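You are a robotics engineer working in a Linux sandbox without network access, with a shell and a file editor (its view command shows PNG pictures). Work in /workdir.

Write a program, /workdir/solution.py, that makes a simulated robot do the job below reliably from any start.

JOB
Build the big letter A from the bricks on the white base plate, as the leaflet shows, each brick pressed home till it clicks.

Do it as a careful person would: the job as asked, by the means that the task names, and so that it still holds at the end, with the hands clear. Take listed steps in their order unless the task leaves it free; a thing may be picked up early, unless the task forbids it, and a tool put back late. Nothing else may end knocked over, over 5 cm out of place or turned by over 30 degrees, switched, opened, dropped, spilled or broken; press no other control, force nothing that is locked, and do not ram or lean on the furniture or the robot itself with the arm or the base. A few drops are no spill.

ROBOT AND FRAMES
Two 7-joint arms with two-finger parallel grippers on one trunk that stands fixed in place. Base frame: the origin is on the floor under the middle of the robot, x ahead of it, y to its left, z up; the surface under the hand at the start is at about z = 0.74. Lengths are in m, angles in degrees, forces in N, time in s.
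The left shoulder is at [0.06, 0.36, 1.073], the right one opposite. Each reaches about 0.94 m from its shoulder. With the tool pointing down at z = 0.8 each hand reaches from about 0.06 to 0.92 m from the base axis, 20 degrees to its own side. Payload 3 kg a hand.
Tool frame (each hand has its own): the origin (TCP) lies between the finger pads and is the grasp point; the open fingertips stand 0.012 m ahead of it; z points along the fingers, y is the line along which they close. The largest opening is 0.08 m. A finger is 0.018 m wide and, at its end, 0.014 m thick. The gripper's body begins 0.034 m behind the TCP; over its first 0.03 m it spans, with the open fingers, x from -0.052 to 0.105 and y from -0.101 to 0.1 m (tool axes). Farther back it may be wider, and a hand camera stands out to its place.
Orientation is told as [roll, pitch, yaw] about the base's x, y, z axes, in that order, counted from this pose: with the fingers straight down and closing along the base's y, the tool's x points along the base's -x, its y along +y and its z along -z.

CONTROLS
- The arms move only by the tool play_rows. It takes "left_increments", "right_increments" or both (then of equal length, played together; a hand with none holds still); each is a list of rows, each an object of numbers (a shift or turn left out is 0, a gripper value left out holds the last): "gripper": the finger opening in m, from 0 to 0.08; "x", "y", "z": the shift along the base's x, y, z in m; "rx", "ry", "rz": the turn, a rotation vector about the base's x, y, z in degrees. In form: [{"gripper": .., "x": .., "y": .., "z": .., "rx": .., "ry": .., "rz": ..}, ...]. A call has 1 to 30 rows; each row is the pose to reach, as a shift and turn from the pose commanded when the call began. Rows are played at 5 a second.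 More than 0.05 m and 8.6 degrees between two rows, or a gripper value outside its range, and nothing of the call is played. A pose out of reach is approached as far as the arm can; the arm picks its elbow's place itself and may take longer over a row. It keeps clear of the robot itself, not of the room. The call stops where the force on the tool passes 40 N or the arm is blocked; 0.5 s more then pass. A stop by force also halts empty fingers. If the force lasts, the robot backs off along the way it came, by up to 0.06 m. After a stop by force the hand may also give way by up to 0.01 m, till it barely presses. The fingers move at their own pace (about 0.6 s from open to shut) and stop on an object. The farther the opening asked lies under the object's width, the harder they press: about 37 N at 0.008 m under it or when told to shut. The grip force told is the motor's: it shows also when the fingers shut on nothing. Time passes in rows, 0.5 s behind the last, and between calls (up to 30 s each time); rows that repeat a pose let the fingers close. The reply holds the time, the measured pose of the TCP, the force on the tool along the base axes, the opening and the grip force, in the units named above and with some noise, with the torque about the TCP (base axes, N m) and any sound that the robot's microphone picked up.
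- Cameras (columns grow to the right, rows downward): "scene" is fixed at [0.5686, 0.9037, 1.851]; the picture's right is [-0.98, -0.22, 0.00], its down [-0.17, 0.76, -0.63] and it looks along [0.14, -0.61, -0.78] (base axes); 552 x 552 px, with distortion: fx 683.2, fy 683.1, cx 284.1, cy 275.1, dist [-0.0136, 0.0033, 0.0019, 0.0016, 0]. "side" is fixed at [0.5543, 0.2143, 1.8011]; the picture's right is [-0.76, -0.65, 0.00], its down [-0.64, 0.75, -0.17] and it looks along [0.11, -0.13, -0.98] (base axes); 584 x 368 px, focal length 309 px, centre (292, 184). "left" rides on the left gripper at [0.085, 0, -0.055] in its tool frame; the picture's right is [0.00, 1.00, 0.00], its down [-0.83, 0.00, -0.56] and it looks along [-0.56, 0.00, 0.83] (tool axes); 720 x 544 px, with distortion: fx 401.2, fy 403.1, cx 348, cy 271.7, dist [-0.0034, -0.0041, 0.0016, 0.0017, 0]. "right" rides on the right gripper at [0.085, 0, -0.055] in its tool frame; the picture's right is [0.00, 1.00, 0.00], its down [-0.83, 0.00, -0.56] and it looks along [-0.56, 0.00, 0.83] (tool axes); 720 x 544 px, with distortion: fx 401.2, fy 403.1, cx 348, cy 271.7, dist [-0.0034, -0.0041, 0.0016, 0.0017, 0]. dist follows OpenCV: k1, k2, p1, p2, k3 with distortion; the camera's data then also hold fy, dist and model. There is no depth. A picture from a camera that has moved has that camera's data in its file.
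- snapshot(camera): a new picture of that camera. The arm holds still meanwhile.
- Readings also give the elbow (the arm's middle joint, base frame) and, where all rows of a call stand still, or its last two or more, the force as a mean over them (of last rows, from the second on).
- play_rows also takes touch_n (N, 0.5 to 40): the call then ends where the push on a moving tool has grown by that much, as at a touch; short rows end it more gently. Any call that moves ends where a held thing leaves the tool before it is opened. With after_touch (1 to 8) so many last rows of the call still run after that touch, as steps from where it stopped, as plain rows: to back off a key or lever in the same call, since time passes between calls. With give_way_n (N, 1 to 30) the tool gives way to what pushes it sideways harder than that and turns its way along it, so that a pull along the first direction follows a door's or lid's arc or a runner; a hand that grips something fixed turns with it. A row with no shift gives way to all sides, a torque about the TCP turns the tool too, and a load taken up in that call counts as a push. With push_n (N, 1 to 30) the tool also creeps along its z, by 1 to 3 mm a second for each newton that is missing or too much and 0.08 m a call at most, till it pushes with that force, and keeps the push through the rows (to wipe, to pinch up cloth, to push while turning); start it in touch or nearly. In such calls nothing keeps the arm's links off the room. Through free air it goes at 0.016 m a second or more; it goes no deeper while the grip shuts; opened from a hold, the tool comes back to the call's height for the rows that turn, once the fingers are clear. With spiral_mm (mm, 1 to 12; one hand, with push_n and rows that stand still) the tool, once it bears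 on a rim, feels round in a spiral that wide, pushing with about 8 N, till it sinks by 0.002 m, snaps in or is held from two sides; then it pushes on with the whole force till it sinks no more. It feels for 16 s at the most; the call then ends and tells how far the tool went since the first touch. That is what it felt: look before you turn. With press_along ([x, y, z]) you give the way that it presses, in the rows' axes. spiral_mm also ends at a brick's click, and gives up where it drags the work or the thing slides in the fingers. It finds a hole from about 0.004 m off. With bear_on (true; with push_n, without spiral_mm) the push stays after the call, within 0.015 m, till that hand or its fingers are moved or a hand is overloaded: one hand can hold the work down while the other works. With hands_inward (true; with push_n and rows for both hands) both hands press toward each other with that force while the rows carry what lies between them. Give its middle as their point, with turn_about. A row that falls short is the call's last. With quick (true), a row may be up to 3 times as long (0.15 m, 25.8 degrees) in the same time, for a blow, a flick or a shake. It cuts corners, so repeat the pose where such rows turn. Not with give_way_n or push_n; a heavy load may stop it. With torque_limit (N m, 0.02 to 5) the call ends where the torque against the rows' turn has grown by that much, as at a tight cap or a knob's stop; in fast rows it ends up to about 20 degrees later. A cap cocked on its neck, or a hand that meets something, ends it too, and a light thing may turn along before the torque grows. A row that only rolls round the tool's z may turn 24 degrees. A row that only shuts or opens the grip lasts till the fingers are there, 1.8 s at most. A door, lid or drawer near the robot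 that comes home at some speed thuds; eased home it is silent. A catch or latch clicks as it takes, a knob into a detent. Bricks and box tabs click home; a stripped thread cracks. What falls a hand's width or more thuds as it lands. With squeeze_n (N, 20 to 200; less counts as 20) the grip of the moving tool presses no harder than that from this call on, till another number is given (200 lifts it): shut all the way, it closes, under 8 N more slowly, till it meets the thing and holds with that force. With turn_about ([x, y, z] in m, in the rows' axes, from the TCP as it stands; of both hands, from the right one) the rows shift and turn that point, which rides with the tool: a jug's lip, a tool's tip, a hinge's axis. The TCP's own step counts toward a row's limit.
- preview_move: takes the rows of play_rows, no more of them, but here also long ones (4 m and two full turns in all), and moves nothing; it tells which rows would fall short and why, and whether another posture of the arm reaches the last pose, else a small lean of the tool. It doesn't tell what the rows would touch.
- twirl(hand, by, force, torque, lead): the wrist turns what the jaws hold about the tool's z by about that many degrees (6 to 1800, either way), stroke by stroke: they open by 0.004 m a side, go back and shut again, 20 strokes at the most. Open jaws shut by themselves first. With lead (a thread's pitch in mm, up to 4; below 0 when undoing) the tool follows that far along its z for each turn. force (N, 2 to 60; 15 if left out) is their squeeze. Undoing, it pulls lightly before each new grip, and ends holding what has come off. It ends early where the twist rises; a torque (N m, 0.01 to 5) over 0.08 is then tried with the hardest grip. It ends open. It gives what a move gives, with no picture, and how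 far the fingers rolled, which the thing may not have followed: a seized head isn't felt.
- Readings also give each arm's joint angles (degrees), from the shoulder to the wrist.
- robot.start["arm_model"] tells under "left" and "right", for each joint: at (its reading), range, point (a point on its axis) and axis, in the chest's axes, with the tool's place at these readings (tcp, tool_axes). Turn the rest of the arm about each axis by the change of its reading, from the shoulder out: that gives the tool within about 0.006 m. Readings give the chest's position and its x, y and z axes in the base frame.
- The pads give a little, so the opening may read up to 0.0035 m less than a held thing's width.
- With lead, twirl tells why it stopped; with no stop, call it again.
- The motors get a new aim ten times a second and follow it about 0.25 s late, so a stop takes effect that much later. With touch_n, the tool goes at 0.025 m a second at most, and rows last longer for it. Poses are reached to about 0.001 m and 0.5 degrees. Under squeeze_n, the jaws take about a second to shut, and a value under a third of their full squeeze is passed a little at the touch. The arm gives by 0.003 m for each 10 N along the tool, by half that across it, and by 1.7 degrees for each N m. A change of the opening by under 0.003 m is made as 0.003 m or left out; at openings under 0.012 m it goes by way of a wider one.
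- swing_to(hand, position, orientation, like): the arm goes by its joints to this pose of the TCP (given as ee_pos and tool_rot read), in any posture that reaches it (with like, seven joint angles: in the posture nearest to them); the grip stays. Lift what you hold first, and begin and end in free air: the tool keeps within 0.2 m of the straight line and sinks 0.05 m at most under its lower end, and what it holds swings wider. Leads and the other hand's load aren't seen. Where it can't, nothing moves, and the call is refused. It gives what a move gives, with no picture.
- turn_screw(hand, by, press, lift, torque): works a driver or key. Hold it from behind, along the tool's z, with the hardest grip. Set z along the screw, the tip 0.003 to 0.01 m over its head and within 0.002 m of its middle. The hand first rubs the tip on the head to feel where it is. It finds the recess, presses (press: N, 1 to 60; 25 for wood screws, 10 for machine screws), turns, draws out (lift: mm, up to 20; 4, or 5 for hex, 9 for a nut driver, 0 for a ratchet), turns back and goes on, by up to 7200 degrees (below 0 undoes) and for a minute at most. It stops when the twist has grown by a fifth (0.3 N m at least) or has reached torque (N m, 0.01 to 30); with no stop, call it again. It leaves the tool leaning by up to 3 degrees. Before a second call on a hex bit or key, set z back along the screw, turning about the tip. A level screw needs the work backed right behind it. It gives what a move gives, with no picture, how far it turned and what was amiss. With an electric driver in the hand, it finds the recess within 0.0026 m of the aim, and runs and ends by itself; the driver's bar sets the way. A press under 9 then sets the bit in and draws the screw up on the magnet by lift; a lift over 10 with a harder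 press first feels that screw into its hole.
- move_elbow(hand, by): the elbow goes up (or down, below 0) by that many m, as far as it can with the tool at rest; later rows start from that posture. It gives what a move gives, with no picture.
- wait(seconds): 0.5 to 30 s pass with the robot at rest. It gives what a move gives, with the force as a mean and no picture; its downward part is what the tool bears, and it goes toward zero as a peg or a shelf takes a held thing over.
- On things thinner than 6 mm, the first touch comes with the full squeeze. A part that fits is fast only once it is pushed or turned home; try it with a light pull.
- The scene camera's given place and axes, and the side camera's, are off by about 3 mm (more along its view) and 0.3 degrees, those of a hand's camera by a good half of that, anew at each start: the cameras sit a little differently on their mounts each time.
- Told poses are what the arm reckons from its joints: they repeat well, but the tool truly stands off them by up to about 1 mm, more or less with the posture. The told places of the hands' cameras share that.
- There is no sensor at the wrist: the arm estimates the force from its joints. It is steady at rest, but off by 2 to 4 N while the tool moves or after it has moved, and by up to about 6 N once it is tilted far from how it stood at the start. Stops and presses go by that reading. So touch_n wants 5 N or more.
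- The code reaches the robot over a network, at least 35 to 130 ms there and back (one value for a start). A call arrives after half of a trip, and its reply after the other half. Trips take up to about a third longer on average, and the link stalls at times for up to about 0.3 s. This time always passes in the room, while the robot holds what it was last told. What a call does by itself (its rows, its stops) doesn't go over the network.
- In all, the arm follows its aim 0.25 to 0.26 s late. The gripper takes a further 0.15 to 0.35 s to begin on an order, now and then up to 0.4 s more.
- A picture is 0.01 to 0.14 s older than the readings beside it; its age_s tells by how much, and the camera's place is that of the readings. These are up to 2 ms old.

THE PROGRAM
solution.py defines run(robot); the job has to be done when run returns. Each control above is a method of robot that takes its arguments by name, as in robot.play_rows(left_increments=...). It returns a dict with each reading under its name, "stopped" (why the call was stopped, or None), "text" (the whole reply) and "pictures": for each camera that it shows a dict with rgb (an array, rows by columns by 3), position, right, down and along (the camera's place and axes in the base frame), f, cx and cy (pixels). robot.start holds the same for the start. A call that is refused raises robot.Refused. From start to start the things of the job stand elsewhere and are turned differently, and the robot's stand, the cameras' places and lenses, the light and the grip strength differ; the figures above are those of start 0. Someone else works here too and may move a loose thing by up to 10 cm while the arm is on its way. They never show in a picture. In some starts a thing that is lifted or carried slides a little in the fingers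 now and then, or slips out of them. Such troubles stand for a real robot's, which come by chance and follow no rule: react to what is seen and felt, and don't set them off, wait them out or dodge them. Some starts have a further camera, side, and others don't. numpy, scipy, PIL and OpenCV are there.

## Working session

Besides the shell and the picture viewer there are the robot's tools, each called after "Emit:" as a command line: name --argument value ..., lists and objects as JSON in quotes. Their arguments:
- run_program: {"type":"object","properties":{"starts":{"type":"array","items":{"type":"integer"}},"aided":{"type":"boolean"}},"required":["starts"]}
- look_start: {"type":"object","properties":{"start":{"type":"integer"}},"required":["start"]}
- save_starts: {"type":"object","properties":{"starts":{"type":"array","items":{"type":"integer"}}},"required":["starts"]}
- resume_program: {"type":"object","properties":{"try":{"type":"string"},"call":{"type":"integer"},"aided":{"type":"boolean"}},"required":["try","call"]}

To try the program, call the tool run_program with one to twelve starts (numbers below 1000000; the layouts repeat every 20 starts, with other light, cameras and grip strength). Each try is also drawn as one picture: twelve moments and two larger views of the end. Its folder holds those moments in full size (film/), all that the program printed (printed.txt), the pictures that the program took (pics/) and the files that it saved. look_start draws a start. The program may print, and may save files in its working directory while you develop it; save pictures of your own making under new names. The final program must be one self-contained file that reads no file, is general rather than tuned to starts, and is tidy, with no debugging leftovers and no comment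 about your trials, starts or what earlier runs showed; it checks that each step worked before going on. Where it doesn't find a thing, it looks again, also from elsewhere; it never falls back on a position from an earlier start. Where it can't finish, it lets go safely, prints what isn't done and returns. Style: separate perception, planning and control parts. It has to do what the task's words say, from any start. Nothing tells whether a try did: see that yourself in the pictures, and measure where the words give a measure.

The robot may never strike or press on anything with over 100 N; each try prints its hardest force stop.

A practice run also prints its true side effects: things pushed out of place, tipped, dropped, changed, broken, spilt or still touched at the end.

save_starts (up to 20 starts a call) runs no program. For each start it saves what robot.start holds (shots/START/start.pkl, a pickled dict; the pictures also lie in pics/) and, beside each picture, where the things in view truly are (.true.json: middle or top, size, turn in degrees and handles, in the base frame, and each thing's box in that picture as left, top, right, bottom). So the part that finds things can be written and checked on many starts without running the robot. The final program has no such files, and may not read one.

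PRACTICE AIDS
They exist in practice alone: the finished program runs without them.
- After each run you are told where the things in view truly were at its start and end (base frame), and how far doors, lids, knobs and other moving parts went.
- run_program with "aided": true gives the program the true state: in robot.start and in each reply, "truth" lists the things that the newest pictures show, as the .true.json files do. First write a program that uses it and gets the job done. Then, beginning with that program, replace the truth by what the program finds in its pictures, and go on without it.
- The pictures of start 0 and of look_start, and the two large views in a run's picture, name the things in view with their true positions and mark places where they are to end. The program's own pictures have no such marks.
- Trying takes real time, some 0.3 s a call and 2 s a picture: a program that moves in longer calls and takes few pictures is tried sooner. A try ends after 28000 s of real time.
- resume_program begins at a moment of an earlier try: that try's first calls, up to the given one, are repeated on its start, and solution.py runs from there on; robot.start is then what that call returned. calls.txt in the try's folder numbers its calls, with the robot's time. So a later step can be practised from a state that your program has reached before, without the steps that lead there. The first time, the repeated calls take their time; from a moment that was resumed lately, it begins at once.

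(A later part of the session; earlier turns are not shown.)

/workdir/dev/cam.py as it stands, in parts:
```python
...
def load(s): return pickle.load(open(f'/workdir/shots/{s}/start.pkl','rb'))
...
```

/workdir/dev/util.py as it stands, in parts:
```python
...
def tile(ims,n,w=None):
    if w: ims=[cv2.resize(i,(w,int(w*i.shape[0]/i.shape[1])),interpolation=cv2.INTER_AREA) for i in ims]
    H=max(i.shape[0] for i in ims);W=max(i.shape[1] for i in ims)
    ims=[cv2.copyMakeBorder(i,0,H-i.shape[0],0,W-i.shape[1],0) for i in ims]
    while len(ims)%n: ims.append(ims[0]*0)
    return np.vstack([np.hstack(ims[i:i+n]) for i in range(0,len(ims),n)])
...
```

```bash
cd /workdir; cat dev/src/60_job.py dev/src/90_debug.py
```

```text
# ============================================================ the job

LOOKOUTS = [(0.50, 0.27), (0.62, 0.20), (0.44, 0.40), (0.50, 0.0), (0.66, 0.38), (0.38, 0.14), (0.70, 0.04)]
LOOK_HEIGHT, HOVER_HEIGHT = 0.08, 0.04
ATTEMPTS = 14           # tries at one place in the letter
PROBES = [(0, 0), (0, 0), (-0.4, 0), (0.4, 0), (0, -0.4), (0, 0.4), (-0.8, 0)]    # mm off the aim, try by try
SIGHT_BIAS = 0.0002     # by which a seat looks nearer to the camera than the held brick does
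HOME = 0.002            # a brick that is higher than this over its seat hasn't gone down its studs
STUD_FORCE = 3.3        # about what it takes to press one stud home
MOST_HOLD_UPS = 5


class Impasse(Exception):
    """The job can't be finished."""


class Builder:
    def __init__(self, robot):
        self.arms = [Arm(robot, "left"), Arm(robot, "right")]
        self.scene = Scene()
        self.hold_ups = 0
        self.silent = []        # the bricks that went down without a click

    # ---- getting about

    def park(self, arm):
        """Take a hand out to its side, and undo there what the arm's joints have wandered."""
        way = self.way_to(arm, parking(arm))
        by_rows = not arm.is_wound() or arm.can_move(*way)
        if by_rows:
            arm.move(*way)
        else:
            arm.rise(max(way[-1][2, 3] - arm.pose[2, 3], 0))
        if arm.is_wound() or not by_rows:
            note(f"    unwinding {arm.side} {arm.joints} {by_rows}")
            arm.swing_to(parking(arm), PARKED_POSTURE)
            note(f"    unwound {arm.joints}")

    def unwind(self):
        for arm in self.arms:
            if arm.is_wound() and not arm.held:
                note(f"    wound {arm.side} {arm.joints}")
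                with contextlib.suppress(Setback):
                    self.park(arm)

    def make_room(self, arm, *goals):
        """Park the other hand unless it is up in the air and far enough from where this one goes."""
        other = self.arms[arm is self.arms[0]]
        clear = min(0.6, 0.42 + max(other.outward * T[1, 3] for T in goals))
        if other.outward * other.pose[1, 3] < clear or other.pose[2, 3] < 0.95:
            self.park(other)

    def way_to(self, arm, goal):
        return route(arm, arm.aim, goal, self.scene.obstacles(), arm.held)

    def travel(self, arm, goal):
        """Bring a hand somewhere over the table, with the other one out of the way."""
        self.make_room(arm, goal)
        arm.move(*self.way_to(arm, goal), opening=None if arm.held else WIDE_OPEN)

    def views(self, near=None):
        """Pictures from one place after another: first about a point, then all over the table."""
        places = [(arm, viewpoint(x, arm.outward * y)) for x, y in LOOKOUTS for arm in self.arms]
        if near is not None:
            arm = self.arms[int(near[1] < 0)]
            places = [(arm, viewpoint(np.clip(near[0] + dx, 0.35, 0.7), near[1] + dy, 1.04, 10))
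                      for dx, dy in ((-0.06, 0), (0.02, 0.08), (0.02, -0.08))] + places
        for arm, place in places:
            self.unwind()
            self.make_room(arm, place)
            if arm.can_move(*self.way_to(arm, place)):
                self.travel(arm, place)
                note(f"    view {arm.side} {np.round(place[:3, 3], 2)} missing {[k.colour + k.shape.name for k in self.scene.missing()]}")
                yield arm.past_load(arm.look())

    def survey(self, enough, near=None):
        """Look at the table till enough is known; says whether it is."""
        views = self.views(near)
        while not enough() and (view := next(views, None)):
            self.scene.see_trays(view)
            self.scene.find_build(view)
            self.scene.see_bricks(view)
        return enough()

    def search(self, kind, near=None):
        """Look for a brick that isn't where it was, at last also as one that may have fallen over."""
        scene, looks = self.scene, itertools.count()

        def found():
            if next(looks) == 2:
                scene.tumbled.add(kind)
            return scene.surplus(kind) == 0

        self.survey(found, near)

    # ---- taking a brick

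    def choose(self, slot):
        """The best plan for a place in the letter that the arm can truly follow, or None."""
        for plan in itertools.islice(Planner(self.arms, self.scene, slot).plans(), 30):
            arm, hold = plan.arm, plan.grasp.hold
            pick, obstacles = plan.brick.pose @ hold, self.scene.obstacles(plan.brick)
            onward = route(arm, pick, plan.goal @ hold, obstacles, Brick(plan.brick.kind, inverse(hold)))
            self.make_room(arm, pick, onward[-1])
            if arm.can_move(*route(arm, arm.aim, pick, obstacles), *onward):
                return plan
            note(f"    preview refused {arm.side} {describe(plan)}")
        return None

    def approach(self, slot):
        """Bring the open hand just over a brick, looking on the way; returns the plan for it as last seen."""
        scene, stage, aim = self.scene, 0, None
        self.unwind()
        for _ in range(8):
            plan = self.choose(slot)
            if plan is None:
                scene.felt, scene.loose = [], [brick for brick in scene.loose if brick.kind != slot.kind]
                self.search(slot.kind)
                raise Setback(f"no way was found to take a {slot.name}")
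            arm, pick = plan.arm, plan.brick.pose @ plan.grasp.hold
            as_aimed = (stage and plan.brick in scene.fresh and arm is aim[0] and angle_between(pick, aim[1]) < 30
                        and distance(pick, aim[1]) < (0.03 if stage == 1 else 0.015))
            if stage and not as_aimed:
                note(f"    not as aimed at stage {stage}: fresh {plan.brick in scene.fresh} {distance(pick, aim[1]):.3f} {angle_between(pick, aim[1]):.0f}")
            stage, aim = stage + 1 if as_aimed else 1, (arm, pick)
            if stage == 3:
                return plan
            if stage == 1:
                self.travel(arm, pick @ pose((0.02, 0, -LOOK_HEIGHT)))
            else:
                arm.move(shifted(pick, 0.032 * Z), opening=max(plan.opening, 0.06))
            before = scene.surplus(plan.brick.kind)
            scene.see_bricks(arm.look())
            if scene.surplus(plan.brick.kind) < before:
                note("    target gone")
                self.search(plan.brick.kind, plan.brick.middle)
                stage = 0
        raise Setback(f"no {slot.name} could be seen well enough")

    def pick(self, plan):
        arm, brick = plan.arm, plan.brick
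        tool = brick.pose @ plan.grasp.hold
        arm.move(shifted(tool, 0.028 * Z), opening=plan.opening)
        if abs(arm.opening - plan.opening) > 0.002:
            arm.grip(plan.opening)
        arm.feel_down(tool, 8, 0.005)
        if arm.pose[2, 3] - tool[2, 3] > 0.003:
            self.scene.felt += under_fingertips(arm.pose, arm.opening)
            raise Setback(f"the fingers met something over the {brick.name}")
        arm.grip(0.0)
        if abs(arm.opening + 0.001 - plan.grasp.width) > 0.003:
            note(f"    opening {arm.opening}")
            arm.release(plan.opening)
            arm.rise(0.04)
            raise Setback(f"the fingers didn't close on the {brick.name} as planned")
        self.scene.loose.remove(brick)
        self.scene.felt = []
        held = brick.carried(inverse(arm.pose))
        arm.held = held.carried(pose(-held.middle[1] * Y))

    def measure_held(self, arm, view):
        """Update the held brick's pose from a picture."""
        held = fit_held(view.without(brick.box for brick in self.scene.structure()), arm.held)
        if held is None:
            raise Setback(f"the {arm.held.name} can't be made out in the fingers")
        slid = np.linalg.norm(held.hull - arm.held.hull, axis=1).max()
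        if slid > 0.0015:
            note(f"    SLID {slid * 1000:.1f} {np.round(1000 * (held.middle - arm.held.middle), 1)} {np.round(rotvec(held.pose[:3, :3] @ arm.held.pose[:3, :3].T), 1)}")
        arm.held = held

    # ---- leaving a brick

    def lay_down(self, arm, goal):
        """Set the held brick down at a pose and let it go."""
        self.travel(arm, shifted(goal @ inverse(arm.held.pose), 0.03 * Z))
        arm.held = fit_held(arm.look(), arm.held) or arm.held
        tool = goal @ inverse(arm.held.pose)
        arm.move(shifted(tool, 0.01 * Z))
        arm.feel_down(shifted(tool, -0.004 * Z), 5, 0.002)
        note("laid", arm, tool)
        self.let_go(arm)

    def let_go(self, arm):
        laid = arm.held.carried(arm.pose)
        self.scene.loose.append(laid)
        if tilt_of(laid.pose) > 10:
            self.scene.tumbled.add(laid.kind)
        arm.release(arm.opening + 0.013)
        arm.rise(0.05)
        return laid

    def put_down(self, arm):
        """Free a hand of its brick."""
        for goal in ways_to_put_down(arm, self.scene):
            self.make_room(arm, goal)
            if arm.can_move(*self.way_to(arm, goal @ inverse(arm.held.pose))):
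                return self.lay_down(arm, goal)
        raise Setback(f"no place was found to leave the {arm.held.name}")

    # ---- building a brick in

    def seat_pose(self, arm, slot):
        """The tool's pose at which the held brick sits in its place."""
        goals = [slot.carried(self.scene.plate).pose @ half for half in slot.shape.turns]
        for goal in leavings(arm, goals, Solids(self.scene.obstacles())):
            seat = goal @ inverse(arm.held.pose)
            self.make_room(arm, seat)
            if angle_between(seat, arm.pose) < 5 or arm.can_move(*self.way_to(arm, seat)):
                return seat
        raise Setback(f"the {slot.name} can't be built in as it is held")

    def find_plate(self):
        scene, before = self.scene, self.scene.plate
        if not self.survey(lambda: scene.plate is not before, before[:3, 3]):
            raise Setback("the plate can't be found")

    def hover(self, arm, slot):
        """Hold the brick over its place, a long one to the side of it, and measure both in one picture."""
        for _ in range(3):
            seat = self.seat_pose(arm, slot)
            aside = 0.045 * seat[:3, 1] * np.sign(seat[:3, 1] @ (arm.shoulder - seat[:3, 3])) * (slot.shape.high[0] > 0.03)
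            self.travel(arm, shifted(seat, HOVER_HEIGHT * Z + aside))
            view = arm.look()
            self.measure_held(arm, view)
            if self.scene.follow_build(arm.past_load(view)):
                return
            self.find_plate()
        raise Setback("the plate doesn't look right from near by")

    def set_on(self, arm, slot, probe):
        """Lower the held brick onto its studs, with a last look just over them, and press as hard as
        the grip allows. Returns how high over its seat it then is."""
        seat = self.seat_pose(arm, slot)
        spare = 0.0015 * slot.carried(self.scene.plate).pose[:3, 0] * slot.shape.sloped
        arm.move(shifted(seat, 0.028 * Z + spare), shifted(seat, 0.008 * Z + spare))
        view = arm.look()
        misfit("ready", self, arm, slot, view, seat)
        self.measure_held(arm, view)
        fit = fit_build(arm.past_load(view), self.scene.built, self.scene.plate, 0.002)
        if fit and fit.hit.sum() > 220:     # a long brick hides too much of the model from here
            self.scene.plate = blend(self.scene.plate, fit.pose, 0.7)
        seat = self.seat_pose(arm, slot) @ pose((probe[0] / 1000 - SIGHT_BIAS, probe[1] / 1000, 0))
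        arm.move(shifted(seat, 0.006 * Z))
        note("above", arm, seat)
        force = STUD_FORCE * len(np.vstack(supports(slot)))
        arm.press(shifted(seat, 0.0033 * Z), force, min(0.85 * arm.squeeze, force + 12), seat)
        note("eased", arm, seat)
        misfit("after", self, arm, slot, arm.look(), seat)
        return arm.pose[2, 3] - seat[2, 3]

    def is_caught(self, arm):
        """Try the held brick with a small lift: it is on its studs unless the model is seen to stay behind."""
        level, before = arm.aim, arm.past_load(arm.look())
        arm.rise(0.007)
        if stayed_behind(before, arm.past_load(arm.look()), self.scene.built, self.scene.plate):
            return False
        arm.feel_down(shifted(level, -0.004 * Z), 6, 0.001)
        return True

    def press_on_top(self, arm, point, clicked):
        """Press on a point with the shut fingertips, less hard if the brick has clicked and is down.
        Returns how high over the point they stayed."""
        tool = poking(arm, point)
        if arm.opening > 0.005:
            arm.grip(0.0)
        arm.move(shifted(tool, 0.02 * Z), shifted(tool, 0.007 * Z))
        arm.feel_down(shifted(tool, -0.008 * Z), 6, 0.001)
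        note("touch", arm, tool)
        arm.press(arm.aim, 24, 18 if clicked and arm.pose[2, 3] - tool[2, 3] < HOME else HARDEST_PRESS, tool)
        height = arm.pose[2, 3] - tool[2, 3]
        arm.rise(0.02)
        return height

    def press_home(self, arm, slot, clicks, height=np.inf):
        """Let go of a brick that is on its studs, and press on it, over each support in turn,
        till it is down and a click was heard since `clicks` were counted."""
        scene, laid = self.scene, self.let_go(arm)
        points = [apply(slot.carried(scene.plate).pose, (studs[:, 0].mean() - 0.005 * slot.shape.sloped, 0, BRICK_H + STUD_H))
                  for studs in supports(slot)]
        heights = [height if len(points) == 1 else np.inf] * len(points)
        for i in list(range(len(points))) * 3:
            if arm.clicks > clicks and max(heights) < HOME:
                break
            heights[i] = self.press_on_top(arm, points[i], arm.clicks > clicks)
        if max(heights) > HOME:
            raise Setback(f"the {slot.name} didn't go down its studs")
        scene.loose.remove(laid)
        scene.built.append(slot)
        if arm.clicks == clicks:
            self.silent.append(slot)

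    def build_in(self, arm, slot):
        """Get the held brick onto its studs, with a slightly different aim each time that it misses them."""
        for probe in PROBES:
            self.hover(arm, slot)
            clicks = arm.clicks
            height = self.set_on(arm, slot, probe)
            if height < HOME or self.is_caught(arm):
                return self.press_home(arm, slot, clicks, height)
            note("MISSED")
        raise Setback(f"the {slot.name} doesn't find its studs")

    def confirm(self, arm, slot):
        """See the new brick in its place, from elsewhere if need be; else find where it has got to."""
        scene, view = self.scene, arm.look()
        if scene.shows_newest(view, scene.follow_build(view)) or any(
                scene.shows_newest(view, scene.find_build(view)) for view in itertools.islice(self.views(scene.plate[:3, 3]), 5)):
            return
        scene.built.remove(slot)
        self.search(slot.kind, scene.plate[:3, 3])
        if scene.surplus(slot.kind) < 0:
            raise Impasse(f"a {slot.name} was pressed home, but isn't seen in its place")
        raise Setback(f"the {slot.name} came off again")

    # ---- the whole

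    def recover(self):
        """Get both hands empty, and find a brick that has fallen."""
        for arm in self.arms:
            if arm.held and arm.opening < 0.012:
                kind, arm.held = arm.held.kind, None
                note(f"    lost at {np.round(arm.pose[:3, 3], 3)}")
                self.scene.tumbled.add(kind)
                self.search(kind, arm.pose[:3, 3])
                note("    found " + str([(np.round(b.middle, 3), np.round(b.pose[2, :3], 2)) for b in self.scene.loose if b.kind == kind]))
            elif arm.held:
                self.put_down(arm)

    def back_off(self):
        """After a hold-up: both hands up and aside, and a new look at the table."""
        self.hold_ups += 1
        if self.hold_ups > MOST_HOLD_UPS:
            raise Impasse("the arms keep being held up")
        self.withdraw()
        looks = itertools.count()
        self.survey(lambda: next(looks) >= 2)

    def withdraw(self):
        for arm in sorted(self.arms, key=lambda arm: -arm.pose[2, 3]):
            with contextlib.suppress(Setback):
                arm.rise(np.clip(1.0 - arm.pose[2, 3], 0.01, 0.1))
                self.park(arm)

    def persist(self, step):
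        """Repeat a step till it says that it is done, putting things in order after each setback."""
        trouble = None
        for _ in range(ATTEMPTS):
            try:
                if isinstance(trouble, HeldUp):
                    self.back_off()
                trouble = None
                self.recover()
                if step():
                    return
            except Setback as setback:
                print(f"Setback: {setback}.")
                note(f"SETBACK {setback}")
                trouble = setback
        raise Impasse(trouble or "no way was found to go on")

    def take_stock(self):
        scene = self.scene
        self.survey(lambda: scene.plate is not None and len(scene.trays) > 1 and not scene.missing())
        if scene.plate is None:
            raise Setback("the plate can't be found")
        return True

    def work_on(self, slot):
        """Build a brick into a place of the letter, or else move one as a step towards that; says which."""
        if slot in self.scene.built:
            self.confirm(min(self.arms, key=lambda arm: distance(arm.pose, self.scene.plate)), slot)
            return True
        plan = self.approach(slot)
        note(f"{slot.name}: {describe(plan)}")
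        self.pick(plan)
        if plan.brick.foot > TABLE_Z + PLATE_H and self.scene.on_model(plan.brick) and self.is_caught(plan.arm):
            if np.linalg.norm(plan.brick.middle - slot.carried(self.scene.plate).middle) > 0.007:
                self.let_go(plan.arm)
                raise Impasse(f"a {plan.brick.name} is stuck at a wrong place")
            self.press_home(plan.arm, slot, plan.arm.clicks)
        elif plan.final:
            self.build_in(plan.arm, slot)
        else:
            self.lay_down(plan.arm, plan.goal)
        return False

    def build(self):
        try:
            self.persist(self.take_stock)
            for slot in LETTER:
                self.persist(functools.partial(self.work_on, slot))
        except Impasse as impasse:
            print(f"Giving up: {impasse}.")
            with contextlib.suppress(Impasse):
                self.persist(lambda: True)
        self.withdraw()
        left = [slot.name for slot in LETTER if slot not in self.scene.built]
        print(f"Not built in: {', '.join(left)}." if left else "The letter A is built.")
        if self.silent:
            print(f"Pressed down, but not heard to click: {', '.join(slot.name for slot in self.silent)}.")


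def run(robot):
    Builder(robot).build()


def jot(*things):
    import os
    if os.path.exists("solution.py") and not os.path.exists("dev"):
        print(*things, file=open("notes.txt", "a"))
    else:
        print(*things)


def note(text, arm=None, seat=None):
    if arm is None:
        return jot(f"[{CALLS[0]}]", text)
    jot("    %-18s" % text, np.round((arm.pose - seat)[:3, 3] * 1000, 1), np.round(rotvec(arm.pose[:3, :3] @ seat[:3, :3].T), 1),
          arm.force, "stop" * bool(arm.stopped))


def describe(plan):
    pick, leave = plan.brick.pose @ plan.grasp.hold, plan.goal @ plan.grasp.hold
    lean = lambda T: np.degrees(np.arccos(min(-T[2, 2], 1)))
    return (f"{plan.arm.side} {'BUILD' if plan.final else 'LAY'} cost {plan.cost:.1f} open {plan.opening:.3f} hold {np.round(plan.grasp.hold[:3, 3] * 1000)} "
            f"from {np.round(pick[:3, 3], 3)} tilt {lean(pick):.0f} to {np.round(leave[:3, 3], 3)} tilt {lean(leave):.0f}" + ("" if plan.final else f" up {np.round(plan.goal[2, :3])}"))


def misfit(tag, builder, arm, slot, view, seat):
    """Where the picture puts the true seat relative to the aimed one, in tool axes."""
    held = fit_held(view.without(brick.box for brick in builder.scene.structure()), arm.held)
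    fit = fit_build(arm.past_load(view), builder.scene.built, builder.scene.plate)
    if held is None or fit is None:
        return jot(f"    {tag}: held {bool(held)} build {bool(fit)}")
    goal = slot.carried(fit.pose).pose
    now = min([goal @ half @ inverse(held.pose) for half in slot.shape.turns], key=lambda T: angle_between(T, seat))
    base = seat if tag == "ready" else view.tool
    jot(f"    {tag}: seen seat - {'aimed' if tag == 'ready' else 'tool'} (tool axes)", np.round(1000 * (now - base)[:3, 3] @ seat[:3, :3], 2),
          np.round(change_between(base, now)[3:] @ seat[:3, :3], 2), f"hits {fit.hit.sum()} {fit.share():.2f}")


def log(name, *things):
    import os
    if os.path.exists("solution.py") and not os.path.exists("dev"):
        print(*things, file=open(name + ".txt", "a"))


LOOKS, CALLS = [], [0]


def remember(arm):
    import pickle, sys
    scene = BUILDER.scene
    LOOKS.append(dict(side=arm.side, by=sys._getframe(2).f_code.co_name, mount=arm.mount, white=arm.white, opening=arm.opening, call=CALLS[0],
                      held=arm.held and (KINDS.index(arm.held.kind), arm.held.pose), plate=scene.plate, built=len(scene.built), trays=scene.trays,
                      loose=[(KINDS.index(b.kind), b.pose) for b in scene.loose], tumbled=[KINDS.index(k) for k in scene.tumbled]))
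    pickle.dump(LOOKS, open("looks.pkl", "wb"))


class Counted:
    def __init__(self, robot):
        self.robot = robot

    def __getattr__(self, name):
        if name in ("play_rows", "snapshot", "preview_move", "swing_to", "wait", "move_elbow"):
            CALLS[0] += 1
        return getattr(self.robot, name)


def run(robot):
    global BUILDER
    BUILDER = Builder(Counted(robot))
    BUILDER.build()
```

```bash
cd /workdir; cat dev/util.py dev/t24.py dev/t26.py dev/mkdrop.sh dev/drops.py dev/mkresume.py dev/ed.py; cat dev/t25.py
```

```text
import sys,json,pickle,glob,os
sys.path.insert(0,'/workdir/dev')
from lib import *
np.set_printoptions(precision=2,suppress=True,linewidth=200)
def loadpic(path):
    p=json.load(open(path.replace('.png','.json'))); p['rgb']=cv2.imread(path)[:,:,::-1].copy(); return p
def shape_of(name):
    return PLATE if 'plate' in name else SLOPE if 'sloped' in name else SHORT if 'three' in name else MIDDLE if 'six' in name else LONG
def truth_pose(t):
    return flat_pose(t['centre'][0],t['centre'][1],t['foot_top_z'][0],t['yaw'])
def draw(view,fits,f=2,crop=None):
    im=cv2.resize(np.clip(view.rgb[:,:,::-1],0,255).astype(np.uint8),None,fx=f,fy=f,interpolation=cv2.INTER_CUBIC)
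    for fit in fits:
        uv=(view.project(apply(fit.pose,fit.edges.points))+0.5)*f-0.5
        for p,h in zip(uv,fit.hit): cv2.circle(im,tuple(np.round(p*16).astype(int)),16,(0,255,0) if h else (255,0,255),-1,cv2.LINE_AA,4)
    if crop: im=im[crop[1]*f:crop[3]*f,crop[0]*f:crop[2]*f]
    return im
def show(T): return np.r_[T[:3,3]*1000,Rotation.from_matrix(T[:3,:3]).as_euler('xyz',degrees=True)]
def tile(ims,n,w=None):
    if w: ims=[cv2.resize(i,(w,int(w*i.shape[0]/i.shape[1])),interpolation=cv2.INTER_AREA) for i in ims]
    H=max(i.shape[0] for i in ims);W=max(i.shape[1] for i in ims)
    ims=[cv2.copyMakeBorder(i,0,H-i.shape[0],0,W-i.shape[1],0) for i in ims]
    while len(ims)%n: ims.append(ims[0]*0)
    return np.vstack([np.hstack(ims[i:i+n]) for i in range(0,len(ims),n)])
def kind_of(name): return Kind(name.split()[0],shape_of(name))
def mkview(pic,w=0.08,cal=None):
    if cal is None:
        v=View(pic); o=mount_of(v); cal=(o if o is not None else CAMERA_MOUNT,white_of(v))
    v=View(pic,*cal); v.blockers=[Box(T,l-.002,h+.002) for T,l,h in finger_boxes(v.tool,w)]
    return v
def drawb(view,bricks,f=1):
    im=cv2.resize(np.clip(view.rgb[:,:,::-1],0,255).astype(np.uint8),None,fx=f,fy=f,interpolation=cv2.INTER_CUBIC)
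    for b in bricks:
        e=Assembly(b.shape).edges(view,b.pose)
        for p in (view.project(apply(b.pose,e.points))+0.5)*f-0.5: cv2.circle(im,tuple(np.round(p*16).astype(int)),12,(0,255,0),-1,cv2.LINE_AA,4)
    return im
def looks(run):
    """(entry, view, scene, held) for each picture that a run took."""
    L=pickle.load(open(f'/workdir/runs/{run}/looks.pkl','rb'))
    P=sorted(f for f in glob.glob(f'/workdir/runs/{run}/pics/*.png') if not os.path.basename(f).startswith('000_'))
    assert len(L)==len(P),(len(L),len(P))
    for i,(e,f) in enumerate(zip(L,P)):
        e['file']=f; e['i']=i
        later=[x for x in L[i:] if x['side']==e['side']]
        e['mount']=next((x['mount'] for x in later if x['mount'] is not None),CAMERA_MOUNT)
        e['white']=next((x['white'] for x in later if x['white'] is not None),np.ones(3))
    return L
def state(e):
    v=View(loadpic(e['file']),e['mount'],e['white'])
    v=v.without(Box(T,l-.0015,h+.0015) for T,l,h in finger_boxes(v.tool,e['opening']))
    sc=Scene(); sc.plate=e['plate']; sc.built=LETTER[:e['built']]; sc.trays=e['trays']; sc.loose=[Brick(KINDS[k],T) for k,T in e['loose']]; sc.tumbled={KINDS[k] for k in e['tumbled']}
    held=e['held'] and Brick(KINDS[e['held'][0]],e['held'][1])
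    return v,sc,held
def heldfit(v,held):
    h=fit_held(v,held) or held
    return h,refine(v,Assembly(h.shape),v.tool@h.pose,[.003]*3+[2]*3,(2,2))
from util import *
import pickle
class FakeArm:
    def __init__(s,side,T=None):
        st=pickle.load(open('/workdir/shots/0/start.pkl','rb'))
        s.side=side; s.outward=1 if side=='left' else -1
        m=st['arm_model'][side]
        s.shoulder=np.add(st['chest position'],np.array(m['point'][0])@st['chest axes'])
        s.middle_roll=s.outward*np.mean(m['range'][-1]); s.pose=s.aim=parking(s) if T is None else T; s.held=None
def at(run,call):
    L=looks(run); e=[x for x in L if x['call']>=call][0]; return (e,)+state(e)
if __name__=='__main__':
    e,v,sc,held=at('026_start45',592)
    arms=[FakeArm('left'),FakeArm('right',viewpoint(.43,-.07,1.04,10))]
    for p in itertools.islice(Planner(arms,sc,LETTER[13]).plans(),3):
        print(describe(p)); pick=p.brick.pose@p.grasp.hold; print(show(pick), pick[:3,:3])
        for T in route(p.arm,p.arm.aim,pick@pose((0.02,0,-LOOK_HEIGHT)),sc.obstacles()): print('  ',show(T))
"""Monte Carlo: share of dropped bricks (along the carrying path) for which the planner has a plan."""
from t24 import *
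import time
rng=np.random.default_rng(int(sys.argv[1])); N=int(sys.argv[2])
runs=['024_start42','024_start44','024_start52','025_start53','025_start57','025_start58','025_start59','025_start60','025_start63','025_start68','025_start74','025_start76']
LL={r:pickle.load(open(f'/workdir/runs/{r}/looks.pkl','rb')) for r in runs}
def scene_of(e):
    sc=Scene(); sc.plate=e['plate']; sc.built=LETTER[:e['built']]; sc.trays=e['trays']; sc.loose=[Brick(KINDS[k],T) for k,T in e['loose']]
    mid=np.mean([t[:3,3] for t in sc.trays],0); sc.leaflet=flat_pose(sc.plate[0,3]+0.195,sc.plate[1,3]-0.01,TABLE_Z,-10)
    return sc
def sample_case():
    while True:
        r=rng.choice(runs); es=[e for e in LL[r] if e['by']=='hover']; e=es[rng.integers(len(es))]
        sc=scene_of(e); slot=LETTER[e['built']]; goal=slot.carried(sc.plate)
        tray=sc.trays[rng.integers(2)]; f=rng.uniform(0.2,1.0)
        p=(1-f)*tray[:3,3]+f*goal.middle+np.r_[rng.normal(0,0.03,2),0]
        base=[-Z,-Z,-Z,Z,Y,-Y][rng.integers(6)]
        if slot.shape.sloped and base is Z: base=slot.shape.bases[-1]
        R=turn(Z,rng.uniform(0,360))@swing(base,-Z)
        on=np.all(np.abs(apply(inverse(sc.plate),p))[:2]<PLATE.high[:2])
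        b=Brick(slot.kind,slot.shape.resting(R,np.r_[p[:2],TABLE_Z+PLATE_H+STUD_H+0.0008 if on else sc.floor_at(p)]))
        if gap(b.box,sc.obstacles())>0.0001:
            sc.loose=[x for x in sc.loose if x.kind!=slot.kind]+[b]
            return r,sc,slot,b,on,base
if __name__=='__main__':
  res=[]
  for i in range(N):
    r,sc,slot,b,on,base=sample_case(); t=time.process_time()
    p=next(Planner([FakeArm('left'),FakeArm('right')],sc,slot).plans(),None)
    loc=apply(inverse(sc.plate),b.middle)
    tag='NONE' if p is None else 'other' if p.brick is not b else 'build' if p.final else 'lay%s'%np.round(p.goal[2,:3]).astype(int)
    res.append(tag[:3]); print(r[4:],len(sc.built),b.name,'plate' if on else 'table',base,np.round(loc*1000),tag,round(time.process_time()-t,1),flush=True)
  print({k:res.count(k) for k in set(res)})
#!/bin/bash
# mkdrop.sh SEED "slots"
bash /workdir/dev/build.sh
(echo; echo "SEED, SLOTS = $1, $2"; cat /workdir/dev/drops.py) >> /workdir/solution.py


# practice only: let bricks fall at random moments of their way
class Dropper(Counted):
    def __init__(self, robot):
        super().__init__(robot)
        self.random = np.random.default_rng(int(1e4 * abs(robot.start["left_ee_pos"][0] + robot.start["right_ee_pos"][1])) + SEED)
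        self.done = {}

    def play_rows(self, **kw):
        import sys
        CALLS[0] += 1
        side = "left" if "left_increments" in kw else "right"
        arm, rows = BUILDER.arms[side == "right"], kw[side + "_increments"]
        names = [f.name for f in __import__("traceback").extract_stack()]
        n = len(BUILDER.scene.built)
        if (arm.held and len(kw) == 1 and "move" in names and "is_caught" not in names and len(rows) > 1 and n in SLOTS
                and self.done.get(n, 0) < 1 and self.random.random() < (0.55 if len(rows) > 3 else 0.6)):
            self.done[n] = self.done.get(n, 0) + 1
            k = self.random.integers(1, len(rows) + 1)
            k = max(k, self.random.integers(1, len(rows) + 1))
            part = [dict(row) for row in rows[:k]]
            for row in part[max(k - 2, 0):]:
                row["gripper"] = arm.opening + 0.006
            self.robot.play_rows(**{side + "_increments": part})
            reply = self.robot.play_rows(**{side + "_increments": [{"gripper": arm.opening + 0.01}]})
            note(f"DROPPED {arm.held.name} in {names[-6:-3]} row {k}/{len(rows)} at {reply[side + '_ee_pos']}")
            self.robot.play_rows(**{side + "_increments": [{"z": 0.035}]})
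            reply = self.robot.play_rows(**{side + "_increments": [{"gripper": 0.0}]})
            CALLS[0] += 3
            reply["stopped"] = "the held thing left the tool"
            return reply
        return self.robot.play_rows(**kw)


def run(robot):
    global BUILDER
    BUILDER = Builder(Dropper(robot))
    BUILDER.build()
"""mkresume.py RUN CALL [script]: solution.py = lib + the program's state at the picture of that call + script (default: carry on)."""
from util import *
import base64
run,call=sys.argv[1],int(sys.argv[2])
L=looks(run); e=[x for x in L if x['call']<=call][-1]
cal={s:next(((x['mount'],x['white']) for x in L[::-1] if x['side']==s),(None,None)) for s in('left','right')}
blob=base64.b64encode(pickle.dumps((e,cal))).decode()
script=open(sys.argv[3]).read() if len(sys.argv)>3 else "def carry_on(robot, b, arm, slot):\n    b.build()\n"
open('/workdir/solution.py','w').write(open('/workdir/dev/lib.py').read()+f'''

def run(robot):
    global BUILDER
    import pickle, base64
    e, cal = pickle.loads(base64.b64decode("{blob}"))
    CALLS[0] = {call}
    if "arm_model" not in robot.start:
        robot.start["arm_model"] = {pickle.load(open('/workdir/shots/0/start.pkl','rb'))['arm_model']!r}
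    BUILDER = b = Builder(Counted(robot))
    sc = b.scene
    sc.plate, sc.built, sc.trays = e["plate"], LETTER[:e["built"]], e["trays"]
    sc.loose, sc.tumbled = [Brick(KINDS[k], T) for k, T in e["loose"]], {{KINDS[k] for k in e["tumbled"]}}
    for arm in b.arms:
        arm.mount, arm.white = cal[arm.side]
    arm = b.arms[e["side"] == "right"]
    arm.held = e["held"] and Brick(KINDS[e["held"][0]], e["held"][1])
    carry_on(b.arms[0].robot, b, arm, LETTER[min(e["built"], 15)])

'''+script)
print(e['call'],e['by'],e['built'])
def sub(f,a,b,n=1):
    f='/workdir/dev/src/'+f; s=open(f).read(); assert s.count(a)>=1,(f,a); open(f,'w').write(s.replace(a,b) if n==0 else s.replace(a,b,n))
def cut(f,a,b,new):
    f='/workdir/dev/src/'+f; s=open(f).read(); i=s.index(a); j=s.index(b,i) if b else len(s); open(f,'w').write(s[:i]+new+s[j:])
"""t25.py RUN:call,call ... -> a.png with the loose bricks known AFTER each picture drawn in"""
from util import *
ims=[]
for arg in sys.argv[1:]:
    run,calls=arg.split(':'); L=looks(run)
    for c in map(int,calls.split(',')):
        i=next(i for i,e in enumerate(L) if e['call']>=c); e=L[i]
        v,sc,held=state(e); after=state(L[min(i+1,len(L)-1)])[1]
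        im=drawb(v,[b for b in after.loose if v.shows(b.hull).mean()>0.1]); cv2.putText(im,f"{run[4:]} {e['call']} {e['by']}",(5,25),0,0.8,(0,255,255),2); ims.append(im)
cv2.imwrite('a.png',tile(ims,3,660))
```

View /workdir/start0/pics/000_scene.png

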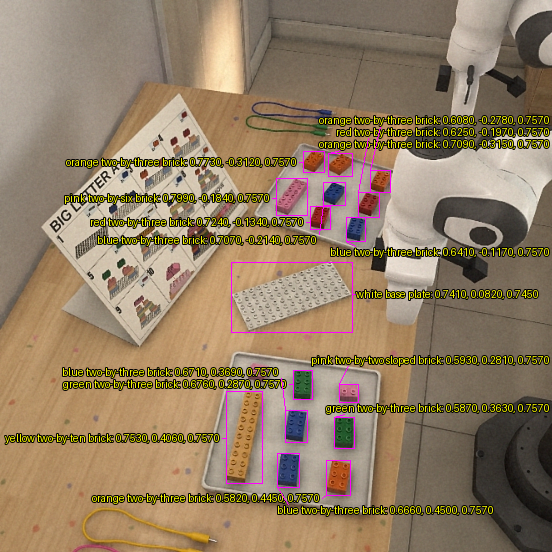

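```bash
cd /workdir; ls shots/0 shots/0/pics; python -c "
import json
for t in json.load(open('shots/0/pics/000_scene.true.json')) if isinstance(json.load(open('shots/0/pics/000_scene.true.json')),list) else json.load(open('shots/0/pics/000_scene.true.json')).items(): print(str(t)[:300])
" | head -30
cd dev; python -c "
from util import *
ims=[cv2.imread(f'/workdir/shots/{s}/pics/000_{c}.png') for s in (0,3,5,7,12,17) for c in ('left','right')]
cv2.imwrite('a.png',tile(ims,4,480))"
```

```text
shots/0:
pics
start.pkl

shots/0/pics:
000_left.json
000_left.png
000_left.true.json
000_right.json
000_right.png
000_right.true.json
000_scene.json
000_scene.png
000_scene.true.json
000_side.json
000_side.png
000_side.true.json
('time_s', 0.0)
('things', [{'name': 'white base plate', 'centre': [0.741, 0.082, 0.745], 'size': [0.224, 0.096, 0.011], 'yaw': 36.0, 'tilt': 0, 'foot_top_z': [0.74, 0.751], 'box': [231, 262, 352, 332]}, {'name': 'blue two-by-three brick', 'centre': [0.707, -0.214, 0.757], 'size': [0.048, 0.032, 0.023], 'yaw': -108
```

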